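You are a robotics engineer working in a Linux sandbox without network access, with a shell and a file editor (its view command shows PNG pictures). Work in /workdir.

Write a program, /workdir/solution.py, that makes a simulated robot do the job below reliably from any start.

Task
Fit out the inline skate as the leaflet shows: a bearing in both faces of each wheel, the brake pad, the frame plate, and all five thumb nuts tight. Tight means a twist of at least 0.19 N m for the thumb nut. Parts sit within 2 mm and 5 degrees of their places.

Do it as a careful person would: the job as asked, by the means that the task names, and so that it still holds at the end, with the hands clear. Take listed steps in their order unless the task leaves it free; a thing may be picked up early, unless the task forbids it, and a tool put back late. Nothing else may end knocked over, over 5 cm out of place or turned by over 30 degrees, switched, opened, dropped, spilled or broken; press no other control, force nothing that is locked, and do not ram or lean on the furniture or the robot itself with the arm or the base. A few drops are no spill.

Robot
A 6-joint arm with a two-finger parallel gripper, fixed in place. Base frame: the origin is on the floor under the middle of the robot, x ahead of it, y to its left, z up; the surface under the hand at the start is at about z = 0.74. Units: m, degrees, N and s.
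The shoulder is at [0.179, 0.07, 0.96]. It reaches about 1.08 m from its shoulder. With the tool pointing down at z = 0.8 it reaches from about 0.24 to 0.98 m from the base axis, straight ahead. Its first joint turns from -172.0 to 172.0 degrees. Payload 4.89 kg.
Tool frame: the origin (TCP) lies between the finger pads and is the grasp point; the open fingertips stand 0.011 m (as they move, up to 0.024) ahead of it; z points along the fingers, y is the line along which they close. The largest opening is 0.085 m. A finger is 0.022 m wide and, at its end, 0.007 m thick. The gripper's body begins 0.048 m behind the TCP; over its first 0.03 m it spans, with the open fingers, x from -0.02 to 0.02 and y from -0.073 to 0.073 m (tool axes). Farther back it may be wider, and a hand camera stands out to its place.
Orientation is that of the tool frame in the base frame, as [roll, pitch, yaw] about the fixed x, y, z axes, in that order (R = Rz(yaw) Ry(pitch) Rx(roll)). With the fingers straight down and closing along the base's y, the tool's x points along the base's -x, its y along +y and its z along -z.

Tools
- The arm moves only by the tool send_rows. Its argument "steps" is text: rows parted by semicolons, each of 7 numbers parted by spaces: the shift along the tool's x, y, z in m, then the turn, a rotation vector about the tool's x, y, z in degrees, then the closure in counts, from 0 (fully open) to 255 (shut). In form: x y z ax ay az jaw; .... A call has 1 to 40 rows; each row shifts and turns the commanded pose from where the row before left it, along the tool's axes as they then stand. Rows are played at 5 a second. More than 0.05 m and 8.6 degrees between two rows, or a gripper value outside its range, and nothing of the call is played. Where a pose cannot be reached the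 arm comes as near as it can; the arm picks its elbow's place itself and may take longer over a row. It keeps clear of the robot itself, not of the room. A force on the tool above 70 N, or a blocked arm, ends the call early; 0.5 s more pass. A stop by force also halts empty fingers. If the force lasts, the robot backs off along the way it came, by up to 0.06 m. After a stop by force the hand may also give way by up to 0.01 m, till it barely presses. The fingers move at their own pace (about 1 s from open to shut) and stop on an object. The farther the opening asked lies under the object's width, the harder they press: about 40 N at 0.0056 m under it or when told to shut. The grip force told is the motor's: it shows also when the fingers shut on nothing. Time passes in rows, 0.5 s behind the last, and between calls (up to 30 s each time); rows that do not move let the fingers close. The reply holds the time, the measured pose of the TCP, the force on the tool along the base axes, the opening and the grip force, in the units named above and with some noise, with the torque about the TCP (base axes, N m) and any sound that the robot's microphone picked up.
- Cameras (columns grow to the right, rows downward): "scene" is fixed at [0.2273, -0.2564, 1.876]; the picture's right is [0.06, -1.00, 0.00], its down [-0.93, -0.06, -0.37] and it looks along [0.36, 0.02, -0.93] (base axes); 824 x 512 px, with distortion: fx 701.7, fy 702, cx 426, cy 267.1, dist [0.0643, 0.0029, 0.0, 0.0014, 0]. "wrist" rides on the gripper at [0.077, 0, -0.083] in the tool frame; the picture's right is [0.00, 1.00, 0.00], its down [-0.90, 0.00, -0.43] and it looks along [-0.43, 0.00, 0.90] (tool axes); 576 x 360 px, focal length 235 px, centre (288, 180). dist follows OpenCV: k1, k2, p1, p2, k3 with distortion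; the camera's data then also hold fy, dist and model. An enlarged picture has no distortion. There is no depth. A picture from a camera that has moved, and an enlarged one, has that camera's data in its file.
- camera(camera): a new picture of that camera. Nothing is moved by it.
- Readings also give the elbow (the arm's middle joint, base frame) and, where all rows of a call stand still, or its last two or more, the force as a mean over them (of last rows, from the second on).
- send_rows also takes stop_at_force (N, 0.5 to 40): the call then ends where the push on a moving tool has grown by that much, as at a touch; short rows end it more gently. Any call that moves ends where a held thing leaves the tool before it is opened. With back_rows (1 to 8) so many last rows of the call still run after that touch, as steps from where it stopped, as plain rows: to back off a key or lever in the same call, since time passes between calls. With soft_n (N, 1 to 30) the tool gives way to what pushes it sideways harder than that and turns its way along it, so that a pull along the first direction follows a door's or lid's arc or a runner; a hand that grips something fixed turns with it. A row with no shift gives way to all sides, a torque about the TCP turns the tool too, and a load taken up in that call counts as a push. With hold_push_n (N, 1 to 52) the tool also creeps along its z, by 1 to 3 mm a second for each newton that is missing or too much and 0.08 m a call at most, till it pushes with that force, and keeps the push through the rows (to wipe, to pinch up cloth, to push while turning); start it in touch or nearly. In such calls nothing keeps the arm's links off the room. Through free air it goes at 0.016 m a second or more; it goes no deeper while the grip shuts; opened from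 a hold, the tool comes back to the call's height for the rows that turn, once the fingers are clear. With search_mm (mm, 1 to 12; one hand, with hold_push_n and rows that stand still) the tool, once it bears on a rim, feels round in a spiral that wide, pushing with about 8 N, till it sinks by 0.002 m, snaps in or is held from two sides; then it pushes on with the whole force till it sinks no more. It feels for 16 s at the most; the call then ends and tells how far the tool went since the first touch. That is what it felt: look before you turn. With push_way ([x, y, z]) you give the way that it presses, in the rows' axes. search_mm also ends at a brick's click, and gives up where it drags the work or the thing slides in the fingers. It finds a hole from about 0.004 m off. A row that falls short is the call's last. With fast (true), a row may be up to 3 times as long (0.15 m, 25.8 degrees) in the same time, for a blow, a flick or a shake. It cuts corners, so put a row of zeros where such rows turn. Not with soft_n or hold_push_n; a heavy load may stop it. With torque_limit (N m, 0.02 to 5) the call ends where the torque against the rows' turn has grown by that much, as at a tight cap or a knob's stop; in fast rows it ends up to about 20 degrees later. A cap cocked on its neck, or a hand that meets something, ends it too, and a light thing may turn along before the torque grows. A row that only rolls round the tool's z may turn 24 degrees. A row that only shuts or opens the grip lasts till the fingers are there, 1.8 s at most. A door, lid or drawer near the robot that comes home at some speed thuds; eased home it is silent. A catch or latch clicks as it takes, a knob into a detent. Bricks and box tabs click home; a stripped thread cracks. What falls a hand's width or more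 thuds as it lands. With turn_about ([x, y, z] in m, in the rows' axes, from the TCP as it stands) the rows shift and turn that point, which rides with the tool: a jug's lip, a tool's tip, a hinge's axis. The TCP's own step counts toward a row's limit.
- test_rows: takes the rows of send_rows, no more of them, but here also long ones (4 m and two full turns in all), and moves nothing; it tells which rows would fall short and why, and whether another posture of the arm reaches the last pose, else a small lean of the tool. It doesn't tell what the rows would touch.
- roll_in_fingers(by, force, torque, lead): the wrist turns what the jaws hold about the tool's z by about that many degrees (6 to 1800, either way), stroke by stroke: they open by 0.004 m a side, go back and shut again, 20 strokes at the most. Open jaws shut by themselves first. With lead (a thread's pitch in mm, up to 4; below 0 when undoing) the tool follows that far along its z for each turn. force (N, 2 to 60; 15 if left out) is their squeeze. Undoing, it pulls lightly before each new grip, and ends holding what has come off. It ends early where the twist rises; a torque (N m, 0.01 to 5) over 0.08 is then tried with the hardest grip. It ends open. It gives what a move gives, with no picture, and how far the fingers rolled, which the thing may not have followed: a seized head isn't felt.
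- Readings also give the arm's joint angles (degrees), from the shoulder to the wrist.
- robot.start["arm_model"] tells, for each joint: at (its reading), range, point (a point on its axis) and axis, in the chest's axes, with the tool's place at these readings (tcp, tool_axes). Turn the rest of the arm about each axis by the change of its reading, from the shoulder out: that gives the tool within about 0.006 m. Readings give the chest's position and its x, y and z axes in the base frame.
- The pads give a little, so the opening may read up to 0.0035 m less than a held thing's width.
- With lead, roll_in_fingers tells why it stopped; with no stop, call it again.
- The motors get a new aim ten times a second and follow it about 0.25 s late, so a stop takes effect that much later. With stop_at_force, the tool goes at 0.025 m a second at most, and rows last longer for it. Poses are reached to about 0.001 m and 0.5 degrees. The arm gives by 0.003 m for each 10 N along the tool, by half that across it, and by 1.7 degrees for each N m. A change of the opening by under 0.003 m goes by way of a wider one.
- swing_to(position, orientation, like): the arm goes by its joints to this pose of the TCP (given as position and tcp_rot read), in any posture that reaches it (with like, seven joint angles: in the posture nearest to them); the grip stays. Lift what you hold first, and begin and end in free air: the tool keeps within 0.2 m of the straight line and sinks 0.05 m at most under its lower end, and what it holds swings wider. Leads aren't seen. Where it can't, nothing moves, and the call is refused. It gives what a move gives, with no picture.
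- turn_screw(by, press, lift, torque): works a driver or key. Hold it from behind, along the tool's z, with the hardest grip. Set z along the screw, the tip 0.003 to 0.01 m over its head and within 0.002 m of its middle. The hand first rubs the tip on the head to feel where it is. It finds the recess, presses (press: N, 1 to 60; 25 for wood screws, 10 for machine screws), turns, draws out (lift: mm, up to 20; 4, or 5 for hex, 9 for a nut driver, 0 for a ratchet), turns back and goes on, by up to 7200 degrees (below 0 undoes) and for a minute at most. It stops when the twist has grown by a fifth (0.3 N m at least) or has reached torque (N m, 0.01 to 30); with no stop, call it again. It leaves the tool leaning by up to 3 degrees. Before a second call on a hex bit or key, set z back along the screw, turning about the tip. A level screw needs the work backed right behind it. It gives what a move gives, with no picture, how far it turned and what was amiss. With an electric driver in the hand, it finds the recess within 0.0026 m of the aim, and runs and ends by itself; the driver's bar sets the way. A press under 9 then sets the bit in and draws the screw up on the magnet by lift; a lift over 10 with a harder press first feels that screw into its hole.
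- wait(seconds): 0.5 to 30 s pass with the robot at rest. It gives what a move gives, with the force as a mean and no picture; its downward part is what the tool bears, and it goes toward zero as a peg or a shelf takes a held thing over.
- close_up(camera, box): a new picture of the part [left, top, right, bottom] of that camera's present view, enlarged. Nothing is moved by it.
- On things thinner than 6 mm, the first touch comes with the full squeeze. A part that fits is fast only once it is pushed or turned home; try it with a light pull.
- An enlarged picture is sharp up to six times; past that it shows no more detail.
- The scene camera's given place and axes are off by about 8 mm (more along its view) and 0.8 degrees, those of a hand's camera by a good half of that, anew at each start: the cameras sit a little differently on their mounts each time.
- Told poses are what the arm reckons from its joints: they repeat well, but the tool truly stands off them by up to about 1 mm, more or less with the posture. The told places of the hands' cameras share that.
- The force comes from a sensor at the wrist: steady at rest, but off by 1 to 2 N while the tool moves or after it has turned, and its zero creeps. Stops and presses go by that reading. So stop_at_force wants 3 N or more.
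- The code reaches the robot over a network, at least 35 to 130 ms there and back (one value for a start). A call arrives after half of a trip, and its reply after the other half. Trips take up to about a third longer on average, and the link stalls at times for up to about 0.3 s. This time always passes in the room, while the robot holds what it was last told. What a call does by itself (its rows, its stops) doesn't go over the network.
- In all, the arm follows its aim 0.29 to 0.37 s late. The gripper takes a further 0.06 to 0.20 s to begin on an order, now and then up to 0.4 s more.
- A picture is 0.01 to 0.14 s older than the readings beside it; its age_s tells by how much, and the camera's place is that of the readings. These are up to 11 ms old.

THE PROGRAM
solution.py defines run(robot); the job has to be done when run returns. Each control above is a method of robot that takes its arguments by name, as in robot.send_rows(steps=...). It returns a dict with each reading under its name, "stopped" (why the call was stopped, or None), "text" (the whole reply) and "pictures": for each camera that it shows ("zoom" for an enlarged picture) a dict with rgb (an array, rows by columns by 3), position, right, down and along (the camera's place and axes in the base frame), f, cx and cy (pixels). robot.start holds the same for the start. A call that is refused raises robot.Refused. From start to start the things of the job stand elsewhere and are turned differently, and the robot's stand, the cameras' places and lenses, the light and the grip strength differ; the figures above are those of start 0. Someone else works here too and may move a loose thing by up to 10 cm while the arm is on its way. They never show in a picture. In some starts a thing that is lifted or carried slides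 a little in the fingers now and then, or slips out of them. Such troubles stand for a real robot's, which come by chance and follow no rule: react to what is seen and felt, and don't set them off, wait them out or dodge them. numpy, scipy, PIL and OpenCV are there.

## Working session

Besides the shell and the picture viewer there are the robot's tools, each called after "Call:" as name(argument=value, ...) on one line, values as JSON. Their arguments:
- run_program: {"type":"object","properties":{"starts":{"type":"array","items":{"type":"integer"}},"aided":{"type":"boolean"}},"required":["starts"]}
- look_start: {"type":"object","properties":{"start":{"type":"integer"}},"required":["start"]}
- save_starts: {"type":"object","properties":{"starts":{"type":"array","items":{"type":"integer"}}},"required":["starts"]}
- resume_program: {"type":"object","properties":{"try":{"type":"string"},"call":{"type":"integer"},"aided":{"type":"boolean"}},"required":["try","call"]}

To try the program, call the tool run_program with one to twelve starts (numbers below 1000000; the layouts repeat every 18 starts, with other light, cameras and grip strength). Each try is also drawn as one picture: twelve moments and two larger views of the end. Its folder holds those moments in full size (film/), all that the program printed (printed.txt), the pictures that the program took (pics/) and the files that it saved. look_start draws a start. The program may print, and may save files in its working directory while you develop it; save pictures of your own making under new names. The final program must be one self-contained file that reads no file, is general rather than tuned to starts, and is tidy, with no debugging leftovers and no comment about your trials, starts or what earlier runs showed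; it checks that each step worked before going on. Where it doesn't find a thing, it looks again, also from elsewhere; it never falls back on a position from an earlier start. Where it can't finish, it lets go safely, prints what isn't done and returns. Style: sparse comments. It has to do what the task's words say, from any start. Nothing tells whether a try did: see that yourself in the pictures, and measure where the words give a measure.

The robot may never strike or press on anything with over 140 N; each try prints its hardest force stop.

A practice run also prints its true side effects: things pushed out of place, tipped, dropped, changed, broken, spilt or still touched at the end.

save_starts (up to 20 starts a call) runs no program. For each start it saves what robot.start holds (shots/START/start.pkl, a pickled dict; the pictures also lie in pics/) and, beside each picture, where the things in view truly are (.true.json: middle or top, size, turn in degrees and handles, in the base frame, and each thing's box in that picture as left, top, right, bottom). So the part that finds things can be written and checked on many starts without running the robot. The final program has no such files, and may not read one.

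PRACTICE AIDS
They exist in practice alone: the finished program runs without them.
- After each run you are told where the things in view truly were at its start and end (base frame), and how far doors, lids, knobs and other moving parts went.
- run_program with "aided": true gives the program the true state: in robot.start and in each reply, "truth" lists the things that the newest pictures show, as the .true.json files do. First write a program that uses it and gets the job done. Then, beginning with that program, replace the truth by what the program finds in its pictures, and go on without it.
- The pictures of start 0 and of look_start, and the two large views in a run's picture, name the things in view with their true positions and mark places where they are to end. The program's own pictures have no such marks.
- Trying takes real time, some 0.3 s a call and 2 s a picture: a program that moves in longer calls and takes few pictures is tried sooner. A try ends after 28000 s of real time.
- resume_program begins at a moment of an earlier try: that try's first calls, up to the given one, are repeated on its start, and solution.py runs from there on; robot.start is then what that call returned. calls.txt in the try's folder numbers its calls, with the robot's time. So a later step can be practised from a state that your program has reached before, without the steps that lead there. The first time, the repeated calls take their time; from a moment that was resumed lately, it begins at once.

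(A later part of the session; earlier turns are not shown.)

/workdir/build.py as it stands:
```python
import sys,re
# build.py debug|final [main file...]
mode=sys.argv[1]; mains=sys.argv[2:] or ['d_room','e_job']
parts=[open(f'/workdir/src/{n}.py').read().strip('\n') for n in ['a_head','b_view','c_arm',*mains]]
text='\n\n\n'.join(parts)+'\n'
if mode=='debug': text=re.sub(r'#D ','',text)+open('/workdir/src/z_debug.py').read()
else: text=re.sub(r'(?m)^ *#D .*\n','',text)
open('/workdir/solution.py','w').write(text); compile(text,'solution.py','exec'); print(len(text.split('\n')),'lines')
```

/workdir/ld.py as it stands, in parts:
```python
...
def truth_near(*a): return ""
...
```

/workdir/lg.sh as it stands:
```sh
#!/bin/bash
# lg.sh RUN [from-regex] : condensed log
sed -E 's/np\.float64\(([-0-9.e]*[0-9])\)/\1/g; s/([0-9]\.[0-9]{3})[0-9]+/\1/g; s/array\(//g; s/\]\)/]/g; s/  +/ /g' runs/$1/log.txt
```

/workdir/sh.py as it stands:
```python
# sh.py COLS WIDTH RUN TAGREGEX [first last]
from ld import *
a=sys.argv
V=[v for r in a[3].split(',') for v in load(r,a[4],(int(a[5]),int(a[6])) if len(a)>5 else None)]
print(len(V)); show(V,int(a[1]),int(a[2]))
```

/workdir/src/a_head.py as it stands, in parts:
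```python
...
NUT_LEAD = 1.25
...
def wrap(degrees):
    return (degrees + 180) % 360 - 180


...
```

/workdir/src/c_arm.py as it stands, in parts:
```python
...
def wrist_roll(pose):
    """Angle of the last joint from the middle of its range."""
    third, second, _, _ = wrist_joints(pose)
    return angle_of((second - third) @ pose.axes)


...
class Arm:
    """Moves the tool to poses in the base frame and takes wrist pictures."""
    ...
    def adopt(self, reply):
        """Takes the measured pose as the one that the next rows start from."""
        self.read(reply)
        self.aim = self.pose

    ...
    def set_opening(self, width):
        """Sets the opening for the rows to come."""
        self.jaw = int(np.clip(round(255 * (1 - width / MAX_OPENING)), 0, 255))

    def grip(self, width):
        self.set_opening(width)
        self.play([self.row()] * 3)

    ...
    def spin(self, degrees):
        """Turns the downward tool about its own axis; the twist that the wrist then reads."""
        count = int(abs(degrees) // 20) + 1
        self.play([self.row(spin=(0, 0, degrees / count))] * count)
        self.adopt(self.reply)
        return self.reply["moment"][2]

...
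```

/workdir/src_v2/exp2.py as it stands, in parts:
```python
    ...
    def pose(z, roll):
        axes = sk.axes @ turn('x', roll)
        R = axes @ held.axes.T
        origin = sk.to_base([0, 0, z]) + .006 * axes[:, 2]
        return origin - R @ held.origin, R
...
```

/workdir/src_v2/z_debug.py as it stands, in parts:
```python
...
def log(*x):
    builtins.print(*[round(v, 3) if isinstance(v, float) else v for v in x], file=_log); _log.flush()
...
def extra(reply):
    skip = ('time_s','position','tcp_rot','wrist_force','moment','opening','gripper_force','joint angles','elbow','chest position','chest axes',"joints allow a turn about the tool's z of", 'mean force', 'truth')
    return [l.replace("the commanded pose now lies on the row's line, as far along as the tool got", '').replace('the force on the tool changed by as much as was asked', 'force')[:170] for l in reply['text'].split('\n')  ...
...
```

```bash
cd /workdir; grep -i -h -E "sound|crack|heard|click|thud" runs/02[0-9]*/log.txt runs/01[89]*/log.txt | sed -E 's/^.*\[(.[a-z]+:.*)$/\1/' | cut -c1-200 | sort | uniq -c | sort -rn | head; ./lg.sh 025_start53 | grep -A62 '===== second pass' | tail -26 | cut -c1-250
```

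```text
      2 'heard: thud']
      1 'heard: thud', 'stopped in row 15: the held thing left the tool; the commanded pose is now the measured one']
TWIST [0.04 0.14 0.26 0.28 0.23 0.21 0.17 0.15 0.14 0.08 0. 0.17 0.28 0.27 0.24 0.2 0.18 0.18 0.12 0.11 0.07 0.18 0.29] idle -0.06
 745 2064.6 w2762 spin/tighten/withdraw 1 [ 680.6 -167.4 843.2] yaw -60 lag 2.7 F [-0.2, -1.2, -0.2] op 0.038 0.0 
 746 2065.5 w2762 spin/tighten/withdraw 1 [ 680.6 -167.4 843.2] yaw -62 lag 2.0 F [-0.6, -1.6, -0.2] op 0.038 0.1 
NOTE again 0.225 ([0.637, -0.212, 0.823], 1.0, 0, [0.816, 0.83] ([0.637, -0.212, 0.823], 1.0, 0, [0.816, 0.83]
 748 2067.5 w2765 back_off/withdraw 6 [ 680.8 -167.4 872.7] yaw -62 lag 0.6 F [-0.5, -1.4, -0.5] op 0.038 0.1 
 749 2068.8 w2766 grip/withdraw 3 [ 680.8 -167.4 872.7] yaw -62 lag 0.1 F [-0.4, -1.3, -0.3] op 0.038 0.0 
 750 2070.8 w2767 travel/withdraw 6 [ 637.9 -210.9 873.9] yaw -45 lag 1.1 F [-0.1, 0.1, -0.5] op 0.038 0.1 
 751 2072.5 w2768 settle_at/withdraw 5 [ 636.8 -211.9 859.5] yaw -45 lag 0.9 F [0.0, -0.1, 0.4] op 0.038 0.1 
 752 2074.0 w2769 settle_at/withdraw 4 [ 637. -210.8 859.4] yaw -45 lag 0.9 F [0.1, -0.2, 0.0] op 0.038 0.1 
 753 2075.6 w2770 settle_at/withdraw 4 [ 638.1 -211.1 859.7] yaw -45 lag 1.1 F [-0.2, -0.2, -0.1] op 0.038 0.1 
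 754 2077.1 w2771 settle_at/withdraw 4 [ 636.8 -211.7 858.7] yaw -45 lag 1.1 F [-0.3, -0.1, 0.4] op 0.038 0.1 
 755 2078.6 w2772 withdraw 4 {'stop_at_force': 6} [ 636.9 -211.6 843.9] yaw -45 lag 0.8 F [0.1, -0.4, -0.1] op 0.038 0.0 
 757 2080.4 w2774 spin/tighten/withdraw 4 [ 636.9 -211.1 843.8] yaw 18 lag 63.4 F [0.8, 4.2, -1.0] op 0.038 0.0 
 758 2081.3 w2775 spin/tighten/withdraw 1 [ 636.7 -211.2 843.9] yaw 14 lag 4.2 F [1.0, 3.8, -0.7] op 0.038 0.1 
 759 2082.2 w2776 spin/tighten/withdraw 1 [ 636.7 -211.3 843.9] yaw 10 lag 4.0 F [0.8, 3.8, -0.3] op 0.038 0.1 
 760 2083.2 w2776 spin/tighten/withdraw 1 [ 636.6 -211.3 843.9] yaw 6 lag 4.1 F [1.0, 2.8, -0.5] op 0.038 0.1 
 761 2084.9 w2778 grip/tighten/withdraw 3 [ 636.7 -211.5 844. ] yaw 6 lag 0.3 F [1.1, 1.8, 0.0] op 0.025 23.2 
 762 2085.8 w2779 spin/tighten/withdraw 1 [ 636.7 -211.5 844. ] yaw 3 lag 3.1 F [1.3, 2.7, -0.3] op 0.025 23.7 
 763 2086.8 w2781 spin/tighten/withdraw 1 [ 636.7 -211.5 844. ] yaw 0 lag 2.8 F [0.9, 3.1, -0.6] op 0.025 23.6 
 764 2087.7 w2782 spin/tighten/withdraw 1 [ 636.7 -211.5 844. ] yaw -3 lag 3.3 F [1.0, 2.7, -0.7] op 0.025 23.5 
 765 2088.7 w2783 spin/tighten/withdraw 1 [ 636.7 -211.5 844. ] yaw -6 lag 3.1 F [0.3, 2.3, -0.5] op 0.025 24.3 
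 766 2089.6 w2785 spin/tighten/withdraw 1 [ 636.7 -211.5 844. ] yaw -9 lag 3.0 F [0.8, 2.6, -0.6] op 0.024 23.9 
 767 2090.5 w2786 spin/tighten/withdraw 1 [ 636.7 -211.5 844. ] yaw -12 lag 3.0 F [1.0, 2.2, -0.6] op 0.024 23.9 
 768 2091.4 w2788 spin/tighten/withdraw 1 [ 636.7 -211.5 844. ] yaw -15 lag 2.9 F [0.8, 1.6, -0.6] op 0.024 23.3 
 769 2092.4 w2789 spin/tighten/withdraw 1 [ 636.7 -211.4 844. ] yaw -18 lag 2.8 F [0.5, 2.1, -0.4] op 0.024 23.6 
 770 2093.3 w2791 spin/tighten/withdraw 1 [ 636.7 -211.4 844. ] yaw -21 lag 3.3 F [1.0, 1.4, -0.4] op 0.024 23.7 
```

```bash
cd /workdir && ./lg.sh 025_start53 | grep -E "roll/|TWIST|=====.*(nut|second)|crack" | sed -E 's/w[0-9]+ roll.*0 roll//' | cut -c1-250
```

```text
===== thumb nut 1 397 761.3
 426 873.8  [ 680.9 -167.8 847.3] yaw -175 lag 0.0 F [-1.3, -4.8, 0.0] op 0.038 0.1 ['fingers rolled: 1030.0', 'strokes: 7']
 427 937.7  [ 681. -167.9 844.8] yaw -175 lag 0.0 F [-1.4, -4.6, 0.1] op 0.038 0.0 ['fingers rolled: 900.0', 'strokes: 6']
 428 973.2  [ 680.8 -167.8 844.5] yaw 6 lag 0.0 F [0.7, 4.2, -0.4] op 0.038 0.1 ['fingers rolled: 226.0', 'strokes: 4', 'stopped: the twist at the wrist rose to the torque asked for']
TWIST [0.05 0.13 0.24 0.29] idle -0.03
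===== thumb nut 2 445 995.7
 474 1107.6  [ 637.2 -211.7 847.8] yaw 175 lag 0.0 F [-1.7, -4.6, 0.3] op 0.038 0.1 ['fingers rolled: 1040.0', 'strokes: 7']
 475 1171.2  [ 636.5 -211.3 846.6] yaw 175 lag 0.0 F [-1.6, -5.1, 0.0] op 0.038 0.0 ['fingers rolled: 900.0', 'strokes: 6']
 476 1205.9  [ 636.9 -211.6 846.2] yaw -43 lag 0.0 F [0.0, 0.1, -0.3] op 0.038 0.0 ['fingers rolled: 201.0', 'strokes: 4', 'stopped: the twist at the wrist rose to the torque asked for']
TWIST [0.17 0.13 0.13 0.09 0.04 0.12 0.21 0.3 ] idle -0.05
===== thumb nut 3 497 1232.3
 521 1339.7  [ 593. -255. 849.3] yaw 175 lag 0.0 F [-0.8, -4.6, 0.2] op 0.038 0.0 ['fingers rolled: 1040.0', 'strokes: 7']
 522 1403.2  [ 593.3 -255.5 847.2] yaw 175 lag 0.0 F [-1.2, -4.5, 0.3] op 0.038 0.1 ['fingers rolled: 900.0', 'strokes: 6']
 523 1438.6  [ 593.2 -255. 846.4] yaw -43 lag 0.0 F [0.4, 0.2, -0.1] op 0.038 0.1 ['fingers rolled: 201.0', 'strokes: 4', 'stopped: the twist at the wrist rose to the torque asked for']
TWIST [0.1 0.08 0.01 0.04 0.17 0.28 0.23 0.21 0.17 0.15 0.14 0.08 0.04 0.06 0.14 0.26 0.28 0.21 0.21 0.17 0.15 0.11 0.08 0.07 0.15] idle -0.03
===== thumb nut 4 561 1480.9
 590 1595.6  [ 548.5 -298.7 849. ] yaw 165 lag 0.0 F [-0.6, -5.2, 0.0] op 0.038 0.0 ['fingers rolled: 1050.0', 'strokes: 7']
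 591 1658.8  [ 549.6 -299.1 846.8] yaw 166 lag 0.0 F [-0.9, -4.6, -0.2] op 0.038 0.0 ['fingers rolled: 900.0', 'strokes: 6']
 592 1693.5  [ 549.3 -298.9 846. ] yaw -47 lag 0.0 F [-0.3, 0.0, -0.2] op 0.038 0.1 ['fingers rolled: 201.0', 'strokes: 4', 'stopped: the twist at the wrist rose to the torque asked for']
TWIST [0.07 0.02 0.08 0.17 0.29] idle -0.05
===== thumb nut 5 610 1717.0
 639 1831.3  [ 514.4 -344.7 848.3] yaw 155 lag 0.0 F [-1.5, -4.4, 0.1] op 0.038 0.0 ['fingers rolled: 1060.0', 'strokes: 7']
 640 1894.5  [ 514.6 -345. 845.9] yaw 156 lag 0.0 F [-1.3, -4.4, 0.3] op 0.038 0.0 ['fingers rolled: 900.0', 'strokes: 6']
 641 1930.7  [ 515. -345.3 845.2] yaw -58 lag 0.0 F [-0.3, -0.2, 0.0] op 0.038 0.1 ['fingers rolled: 252.0', 'strokes: 4', 'stopped: the twist at the wrist rose to the torque asked for']
TWIST [ 0.1 0.07 0.05 -0.01 0.08 0.12 0.17 0.2 0.17 0.17 0.17 0.2 0.14 0.11 0.08 0.02 0.06 0.14 0.21 0.23 0.2 0.14 0.12 0.11 0.08] idle 0.01
 683 1992.7  [ 515. -345.9 842.4] yaw -71 lag 0.0 F [-0.4, -1.1, 0.0] op 0.038 0.0 ['fingers rolled: 20.0', 'strokes: 2', 'stopped: the twist at the wrist rose to the torque asked for']
TWIST [0.22 0.2 0.14 0.16 0.07 0.1 0.04 0.07 0.16 0.26 0.32] idle -0.01
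===== second pass
TWIST [0.04 0.14 0.26 0.28 0.23 0.21 0.17 0.15 0.14 0.08 0. 0.17 0.28 0.27 0.24 0.2 0.18 0.18 0.12 0.11 0.07 0.18 0.29] idle -0.06
TWIST [0.15 0.12 0.1 0.08 0. 0.07 0.17 0.27 0.03 0.01 0.03 0.03 0.04 0.06 0.04 0.04 0.06 0.06 0.04 0.06 0.07 0.03 0.04 0.06 0.07] idle -0.04
TWIST [0.11 0.08 0.06 0.08 0.15 0.25 0.22 0.22 0.21 0.17 0.14 0.11 0.09 0.09 0.19 0.28] idle -0.03
TWIST [0.08 0.02 0.1 0.22 0.3 ] idle -0.02
TWIST [ 0.23 0.22 0.16 0.18 0.16 0.1 0.08 -0.04 0.11 0.17 0.26 0.23 0.21 0.19 0.16 0.14 0.08 0.06 0.1 0.18 0.25 0.23 0.26 0.2 0.16] idle -0.01
```

```bash
cd /workdir && ./lg.sh 025_start53 | awk '$1>=768 && $1<=792' | cut -c1-220 | head -30; cat runs/025_start53/printed.txt; grep -c . runs/025_start53/calls.txt; sed -n '768,774p' runs/025_start53/calls.txt
```

```text
 768 2091.4 w2788 spin/tighten/withdraw 1 [ 636.7 -211.5 844. ] yaw -15 lag 2.9 F [0.8, 1.6, -0.6] op 0.024 23.3 
 769 2092.4 w2789 spin/tighten/withdraw 1 [ 636.7 -211.4 844. ] yaw -18 lag 2.8 F [0.5, 2.1, -0.4] op 0.024 23.6 
 770 2093.3 w2791 spin/tighten/withdraw 1 [ 636.7 -211.4 844. ] yaw -21 lag 3.3 F [1.0, 1.4, -0.4] op 0.024 23.7 
 771 2094.2 w2794 spin/tighten/withdraw 1 [ 636.7 -211.4 844. ] yaw -24 lag 3.3 F [0.8, 1.0, -0.8] op 0.024 24.4 
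 772 2095.2 w2797 spin/tighten/withdraw 1 [ 636.7 -211.4 843.9] yaw -27 lag 2.8 F [-0.6, 0.7, 0.4] op 0.024 23.7 
 773 2096.1 w2800 spin/tighten/withdraw 1 [ 636.7 -211.4 843.9] yaw -30 lag 3.1 F [-0.3, 0.6, -0.2] op 0.024 24.0 
 774 2097.0 w2802 spin/tighten/withdraw 1 [ 636.7 -211.4 843.9] yaw -33 lag 3.1 F [0.2, 0.6, -0.2] op 0.024 23.8 
 775 2098.0 w2805 spin/tighten/withdraw 1 [ 636.7 -211.4 843.9] yaw -36 lag 2.9 F [0.6, 0.3, -0.4] op 0.024 24.1 
 776 2098.9 w2808 spin/tighten/withdraw 1 [ 636.7 -211.4 843.9] yaw -39 lag 3.0 F [-0.6, 0.3, 0.0] op 0.024 23.8 
 777 2099.9 w2810 spin/tighten/withdraw 1 [ 636.7 -211.4 843.9] yaw -42 lag 3.1 F [-0.6, -0.1, -0.7] op 0.024 23.9 
 778 2100.8 w2812 spin/tighten/withdraw 1 [ 636.7 -211.3 843.9] yaw -45 lag 3.0 F [0.4, -0.9, -0.8] op 0.024 23.8 
 779 2101.8 w2815 spin/tighten/withdraw 1 [ 636.7 -211.3 843.9] yaw -48 lag 3.1 F [-0.2, -0.6, -0.2] op 0.024 24.1 
 780 2102.7 w2817 spin/tighten/withdraw 1 [ 636.7 -211.3 843.9] yaw -51 lag 2.7 F [0.2, -0.6, 0.0] op 0.024 24.0 
 781 2103.7 w2820 spin/tighten/withdraw 1 [ 636.7 -211.3 843.8] yaw -54 lag 3.3 F [0.1, -0.8, -0.5] op 0.024 23.8 
 782 2104.6 w2822 spin/tighten/withdraw 1 [ 636.7 -211.3 843.8] yaw -57 lag 3.1 F [-0.2, -1.0, -0.6] op 0.024 23.7 
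 783 2105.5 w2825 spin/tighten/withdraw 1 [ 636.7 -211.3 843.8] yaw -60 lag 2.7 F [-0.1, -1.1, -0.4] op 0.024 23.8 
 784 2106.5 w2827 spin/tighten/withdraw 1 [ 636.8 -211.3 843.8] yaw -63 lag 3.2 F [-0.2, -1.3, -0.6] op 0.024 23.3 
 785 2107.5 w2830 spin/tighten/withdraw 1 [ 636.8 -211.3 843.8] yaw -66 lag 3.1 F [-0.3, -1.8, 0.1] op 0.024 23.2 
 786 2108.4 w2832 spin/tighten/withdraw 1 [ 636.8 -211.3 843.8] yaw -69 lag 3.1 F [-0.8, -1.6, -0.1] op 0.024 24.1 
 787 2110.1 w2835 grip/tighten/withdraw 3 [ 636.8 -211.3 843.8] yaw -69 lag 0.0 F [-0.7, -2.2, -0.1] op 0.038 0.0 
 788 2111.1 w2836 spin/tighten/withdraw 1 [ 636.8 -211.3 843.8] yaw -71 lag 2.0 F [-0.6, -2.0, -0.5] op 0.038 0.2 
 789 2112.0 w2836 spin/tighten/withdraw 1 [ 636.8 -211.2 843.8] yaw -73 lag 2.0 F [-0.1, -1.7, -0.6] op 0.038 0.1 
 791 2114.0 w2839 back_off/withdraw 6 [ 637.1 -211.2 874. ] yaw -73 lag 0.3 F [0.0, -1.9, -0.7] op 0.038 0.1 
 792 2115.3 w2840 grip/withdraw 3 [ 637.1 -211.2 874. ] yaw -73 lag 0.0 F [-0.2, -1.6, -0.5] op 0.038 0.0 
The skate is fitted out.
890
768 2091.4 s send_rows
769 2092.4 s send_rows
770 2093.3 s send_rows
771 2094.2 s send_rows
772 2095.2 s send_rows
773 2096.1 s send_rows
774 2097.0 s send_rows
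```

```bash
cd /workdir && cat > src/x_b.py <<'EOF'
def run(robot):
    robot.start = dict(robot.start, pictures=robot.camera(camera="wrist")["pictures"]); a = Arm(robot); a.set_opening(0.037)
    global trace
    trace = lambda arm, *x: "heard" in arm.reply["text"] and log(extra(arm.reply))
    def nut():
        robot.camera(camera="wrist"); return truth_near("nut", a.pose.origin)[1]
    def series(tag, n, deg, look=False):
        out = []
        for _ in range(n):
            m = a.spin(deg); out.append((round(wrap(a.pose.yaw + 180)), m, nut()) if look else m)
        log(tag, out, "" if look else np.mean(out))
    log(nut(), truth_near("nut", a.pose.origin))
    r = robot.roll_in_fingers(by=1800, force=10, lead=NUT_LEAD); a.adopt(r); log(extra(r), nut())
    a.set_opening(a.opening)
    a.spin(wrist_roll(a.pose) - 70)
    series("free", 8, 3)
    a.grip(0); log(a.reply["gripper_force"])
    series("seat", 45, 2, True)
    a.grip(0.037); series("free", 4, 3)
EOF
python3 build.py debug d_room e_job x_b
```

```text
1764 lines
```

Call:
resume_program(try="020_start20", call=424, aided=true)

```text
start 20: the program ran to its end; ended at 1008 s after 109 calls; force stops 0; side effects: none; picture: runs/026_start20/film.png
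truly, at the start (base frame, m): ball bearing middle [0.566, 0.181, 0.76], turned -79.0 degrees; ball bearing middle [0.577, 0.126, 0.76], turned -79.0 degrees; ball bearing middle [0.621, 0.191, 0.76], turned -79.0 degrees; ball bearing middle [0.632, 0.136, 0.76], turned -79.0 degrees; ball bearing middle [0.676, 0.202, 0.76], turned -79.0 degrees; ball bearing middle [0.687, 0.147, 0.76], turned -79.0 degrees; ball bearing middle [0.731, 0.212, 0.76], turned -79.0 degrees; ball bearing middle [0.742, 0.157, 0.76], turned -79.0 degrees; skate wheel middle [0.499, 0.317, 0.751], turned 96.0 degrees; skate wheel middle [0.614, 0.35, 0.751], turned -78.0 degrees; skate wheel middle [0.705, 0.332, 0.751], turned -43.0 degrees; skate wheel middle [0.876, 0.308, 0.751], turned 89.0 degrees; brake pad middle [0.738, -0.518, 0.751], turned 20.0 degrees; outer frame plate middle [0.636, -0.328, 0.755], turned -5.0 degrees; thumb nut middle [0.509, -0.184, 0.747], turned -37.0 degrees; thumb nut middle [0.592, -0.452, 0.747], turned -48.0 degrees
truly, at the end (base frame, m): skate wheel middle [0.6, 0.013, 0.798], turned 96.0 degrees; skate wheel middle [0.6, -0.049, 0.798], turned -77.0 degrees; skate wheel middle [0.6, -0.111, 0.798], turned -42.0 degrees; skate wheel middle [0.6, -0.173, 0.798], turned 178.0 degrees; brake pad middle [0.608, -0.23, 0.798], turned 19.0 degrees; outer frame plate middle [0.611, -0.108, 0.813], turned -90.0 degrees; thumb nut middle [0.6, 0.013, 0.823], turned -38.0 degrees; thumb nut middle [0.592, -0.452, 0.747], turned -48.0 degrees; thumb nut middle [0.568, -0.401, 0.747], turned 120.0 degrees; bearing board middle [0.654, 0.169, 0.751], turned -79.0 degrees; leaflet middle [0.899, 0.03, 0.873], turned -90.0 degrees; frame rest middle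 [0.636, -0.328, 0.746], turned -5.0 degrees
```

```bash
cd /workdir; ./lg.sh $(ls runs | tail -1) | cut -c1-1200
```

```text
161.0 ([0.6, 0.013, 0.824], 161.0, 0, [0.817, 0.831]
['fingers rolled: 228.0', 'strokes: 6', 'stopped: it turns too hard, or the strokes slip, at about 0.53 N m'] -34.0
free [0.01, 0.02, 0.0, 0.01, 0.01, 0.01, 0.0, -0.01] 0.006
42.6
seat [(32, 0.27, -35.0), (30, 0.28, -37.0), (28, 0.47, -38.0), (26, 0.44, -38.0), (24, 0.39, -38.0), (22, 0.36, -38.0), (20, 0.32, -38.0), (18, 0.26, -38.0), (16, 0.24, -38.0), (14, 0.15, -38.0), (12, 0.12, -38.0), (10, 0.19, -38.0), (8, 0.29, -38.0), (6, 0.34, -38.0), (4, 0.49, -38.0), (2, 0.57, -38.0), (0, 0.5, -38.0), (-2, 0.47, -38.0), (-4, 0.44, -38.0), (-6, 0.4, -38.0), (-8, 0.32, -38.0), (-10, 0.31, -38.0), (-12, 0.27, -38.0), (-14, 0.24, -38.0), (-16, 0.2, -38.0), (-18, 0.12, -38.0), (-20, 0.19, -38.0), (-22, 0.27, -38.0), (-24, 0.35, -38.0), (-26, 0.43, -38.0), (-27, 0.53, -38.0), (-30, 0.43, -38.0), (-32, 0.45, -38.0), (-34, 0.42, -38.0), (-36, 0.37, -38.0), (-38, 0.33, -38.0), (-40, 0.31, -38.0), (-42, 0.22, -38.0), (-44, 0.22, -38.0), (-46, 0.17, -38.0), (-48, 0.1, -38.0), (-50, 0.17, -38.0), (-52, 0.25, -38.0), (-54, 0.36, -38.0), (-56, 0.45, -38.0)] 
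free [-0.01, -0.03, -0.04, -0.03] -0.028
```

```bash
cd /workdir; ./lg.sh 025_start21 | grep -E "in hand|held|measure|at hover" | head -40 | cut -c1-200; ./lg.sh 025_start21 | tail -32 | cut -c1-250; python3 sh.py 3 600 025_start21 'check_hold' 0 180
```

```text
 32 64.3 w101 travel/measure_studs/learn_bench 25 [626.8 -41.2 898.9] yaw -0 lag 1.6 F [0.0, 0.3, -0.3] op 0.085 0.0 
 34 66.0 w104 travel/measure_studs/learn_bench 5 [ 627.9 -102. 899.5] yaw -0 lag 0.5 F [-0.7, 0.7, 0.6] op 0.085 0.0 
 36 67.8 w107 travel/measure_studs/learn_bench 5 [ 628. -164.2 899.6] yaw 0 lag 0.9 F [-0.8, 0.7, -0.4] op 0.085 0.2 
 38 69.5 w109 travel/measure_studs/learn_bench 5 [ 628.2 -225.5 899.2] yaw -0 lag 1.1 F [-0.1, 0.7, -0.4] op 0.085 0.1 
 40 71.2 w114 travel/measure_studs/learn_bench 5 [ 636.1 -283. 899.6] yaw -0 lag 0.4 F [0.2, 1.2, -0.4] op 0.085 0.1 
 measure bearing ([515.4 , 133.48, 764.51], 1.000, 0.028, 17.151)
 measure bearing ([515.51, 133.41, 764.51], 1.001, 0.039, 17.222)
 at hover bearing [515.4 133.48 757.51] [ 0.11 -0.07 0. ]
 held [ 0.53 0. 19.29] tilt 0
 in hand bearing ([ 2.81, -0.16, -0.01], [-0.53, -0.31, 4.04], 0.089, 0.435)
 measure bearing ([ 460.4 , -158.35, 747.51], 1.000, 0.035, 0.020)
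 measure bearing ([ 460.3 , -158.41, 747.51], 1.000, 0.056, 0.109)
 at hover bearing [ 460.4 -158.35 740.51] [-0.1 -0.06 0. ]
 held [-0.04 0. 24.48] tilt 0
 in hand bearing ([-0.75, -0.17, -0. ], [-0.12, -0.15, -0.77], 0.08, 0.434)
 measure bearing ([ 459.64, -157.95, 747.51], 1.000, 0.028, 0.148)
 measure bearing ([ 459.16, -158.2 , 747.51], 0.998, 0.044, -0.149)
 at hover bearing [ 459.64 -157.95 740.51] [-0.48 -0.25 0. ]
 held [ 0.63 0. 24.87] tilt 0
 in hand bearing ([-0.44, 0.06, 0. ], [-0.41, 0.06, -0.04], 0.087, 0.445)
 measure bearing ([ 460.43, -157.98, 747.51], 0.999, 0.03, -0.057)
 measure bearing ([ 460.37, -158.07, 747.51], 1.001, 0.046, 0.174)
 at hover bearing [ 460.43 -157.98 740.51] [-0.06 -0.09 0. ]
 held [-0.17 0. 24.16] tilt 0
 in hand bearing None
 measure bearing ([ 459.73, -157.8 , 747.51], 1.000, 0.034, 0.088)
 measure bearing ([ 459.49, -158.12, 747.51], 0.999, 0.04, -0.096)
 at hover bearing [ 459.73 -157.8 740.51] [-0.25 -0.32 0. ]
 held [ 0.5 0. 24.46] tilt 0
 115 192.2 w295 travel/get_upright/drops/<lambda> 8 [ 460.3 -158.2 820.8] yaw 0 lag 0.8 F [-1.3, -0.7, -0.9] op 0.018 0.0 ['stopped in row 8: the held thing left the tool; the commanded pose is now th
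 measure bearing ([ 458.86, -155.38, 747.51], 0.999, 0.027, -0.241)
 measure bearing ([ 458.56, -155.53, 747.51], 1.001, 0.04, 0.236)
 at hover bearing [ 458.86 -155.38 740.51] [-0.29 -0.15 0. ]
 held [ 0.11 0. 23.55] tilt 0
 in hand bearing ([-0.48, -0.08, 0. ], [-0.25, -0.07, -0.29], 0.088, 0.396)
 measure bearing ([ 459.74, -158.54, 747.51], 1.001, 0.03, 0.248)
 measure bearing ([ 459.43, -158.44, 747.51], 1.001, 0.045, 0.218)
 at hover bearing [ 459.74 -158.54 740.51] [-0.31 0.1 0. ]
 held [-0.67 0. 25.26] tilt 0
 in hand bearing None
 216 381.9 w572 travel/locate/pick/get_upright/drops/<lambda> 6 [ 713.9 -492.5 901.2] yaw -37 lag 1.6 F [-2.3, 0.6, -0.8] op 0.053 0.0 
 measure brake pad None
 best [0 6 0] worth 23.8 clear 165.2 stretch 0.731 roll 9
 219 384.1 w575 travel/inspect/locate/pick/get_upright/drops/< 6 [ 654.5 -608.1 900.1] yaw -37 lag 0.5 F [-1.6, 0.9, -1.3] op 0.085 0.1 
 221 386.5 w578 travel/inspect/locate/pick/get_upright/drops/< 8 [ 610.6 -414. 900.1] yaw -37 lag 1.1 F [-2.0, 0.9, -0.8] op 0.085 0.1 
 223 388.8 w581 travel/inspect/locate/pick/get_upright/drops/< 8 [ 808.8 -404.4 899.8] yaw -37 lag 1.1 F [-2.2, 0.6, -1.7] op 0.085 0.0 
 solid brake pad 3 [ 670.89 -459.64 758.74] tilt 89 way -79 margin -0.68 misfit 0.54 ([0.671, -0.46, 0.758], -169.0, 90, [0.734, 0.782]
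 best [101.24 0. ] worth 12.0 clear 15.2 stretch 0.656 roll 148
 225 394.4 w587 travel/pick/get_upright/drops/<lambda> 20 [ 670. -459.6 824.8] yaw 101 lag 1.6 F [2.3, -0.7, 0.8] op 0.053 0.1 
 226 395.8 w589 grasp/pick/get_upright/drops/<lambda> 4 [ 671.8 -459.5 812. ] yaw 101 lag 0.8 F [2.1, -0.3, 1.5] op 0.053 0.1 
 227 398.2 w591 grasp/pick/get_upright/drops/<lambda> 9 {'stop_at_force': 6} [ 670.8 -460.3 776.3] yaw 101 lag 0.8 F [-0.1, 0.1, 0.1] op 0.053 0.2 
 228 399.9 w593 grip/grasp/pick/get_upright/drops/<lambda> 3 [ 670.9 -460.2 776.6] yaw 101 lag 0.9 F [0.1, 0.7, 2.4] op 0.038 15.3 
 held [-11.22 0. 17.79] tilt 89
 229 401.9 w596 grasp/pick/get_upright/drops/<lambda> 7 [ 670.8 -459.6 800.9] yaw 101 lag 0.7 F [0.2, -0.1, -1.4] op 0.038 15.2 
 best [30] worth 13.6 clear 15.7 stretch 0.781 roll 54
 230 407.6 w606 travel/set_down/get_upright/drops/<lambda> 22 [ 681.7 -491.4 806.1] yaw 30 lag 0.5 F [-2.5, -1.5, -2.6] op 0.038 15.3 
 231 409.6 w609 set_down/get_upright/drops/<lambda> 7 {'stop_at_force': 5} [ 681.6 -491.5 779. ] yaw 30 lag 0.4 F [0.4, -0.8, 0.1] op 0.038 15.1 
 232 412.1 w613 set_down/get_upright/drops/<lambda> 14 {'stop_at_force': 5} [ 681.5 -491.6 770. ] yaw 30 lag 11.1 F [-0.2, 0.7, 0.9] op 0.038 15.6 ['stopped in row 10: force; ']
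 set down [ 669.74 -497.95 740.51] lean -51 [-0.26 -0.12 -1.13]
 233 413.6 w615 grip/let_go/set_down/get_upright/drops/<lambda 3 [ 681.6 -491.6 770. ] yaw 30 lag 0.1 F [-0.5, 0.8, 0.2] op 0.049 0.0 
 234 415.6 w617 back_off/let_go/set_down/get_upright/drops/<la 7 [ 714.8 -471.6 801.3] yaw 30 lag 0.7 F [-0.8, 0.4, 0.1] op 0.049 0.0 
NOTE put down ([0.678, -0.494, 0.751], -168.0, 0, [0.74, 0.762]
 best [0 6 0] worth 23.8 clear 144.8 stretch 0.753 roll 9
NOTE by feel 1.12
 235 417.3 w620 <genexpr>/travel/locate/pick/get_upright/drops 30 {'stop_at_force': 12} [ 713.5 -479.4 814.1] yaw 20 lag 174.3 F [-0.3, 0.5, 0.3] op 0.053 0.2 ['out of reach, approached as far as the arm can: row 5 (row 5: joint 3 at its end (1 is at
 236 418.1 w620 back_off/travel/locate/pick/get_upright/drops/ 6 [ 715.1 -477.8 817.3] yaw 20 lag 198.7 F [0.2, 1.4, 0.0] op 0.053 0.0 ['out of reach, approached as far as the arm can: row 1 (row 1: joint 3 at its end (1 is at the shoulder); short by
NOTE by feel 11.636
 237 419.2 w622 <genexpr>/travel/locate/pick/get_upright/drops 25 {'stop_at_force': 12} [ 713.3 -479.6 819.5] yaw 18 lag 166.9 F [0.4, 0.1, 0.4] op 0.053 0.0 ['out of reach, approached as far as the arm can: row 2 (row 2: joint 3 at its end (1 is at 
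 238 420.0 w623 back_off/travel/locate/pick/get_upright/drops/ 6 [ 714.4 -477.8 822.8] yaw 18 lag 190.9 F [-0.4, -0.2, -0.5] op 0.053 0.1 ['out of reach, approached as far as the arm can: row 1 (row 1: joint 3 at its end (1 is at the shoulder); short
PRINT Stopped: the arm is blocked
 239 423.6 w626 travel/withdraw/withdraw 13 [ 469.2 -158.6 1020. ] yaw 0 lag 1.5 F [0.1, 1.5, -0.9] op 0.053 0.0 
 240 425.0 w628 travel/withdraw/withdraw 4 [ 470.2 -158.1 1020.7] yaw 0 lag 0.4 F [0.3, 1.3, -0.7] op 0.053 0.1 
8
```

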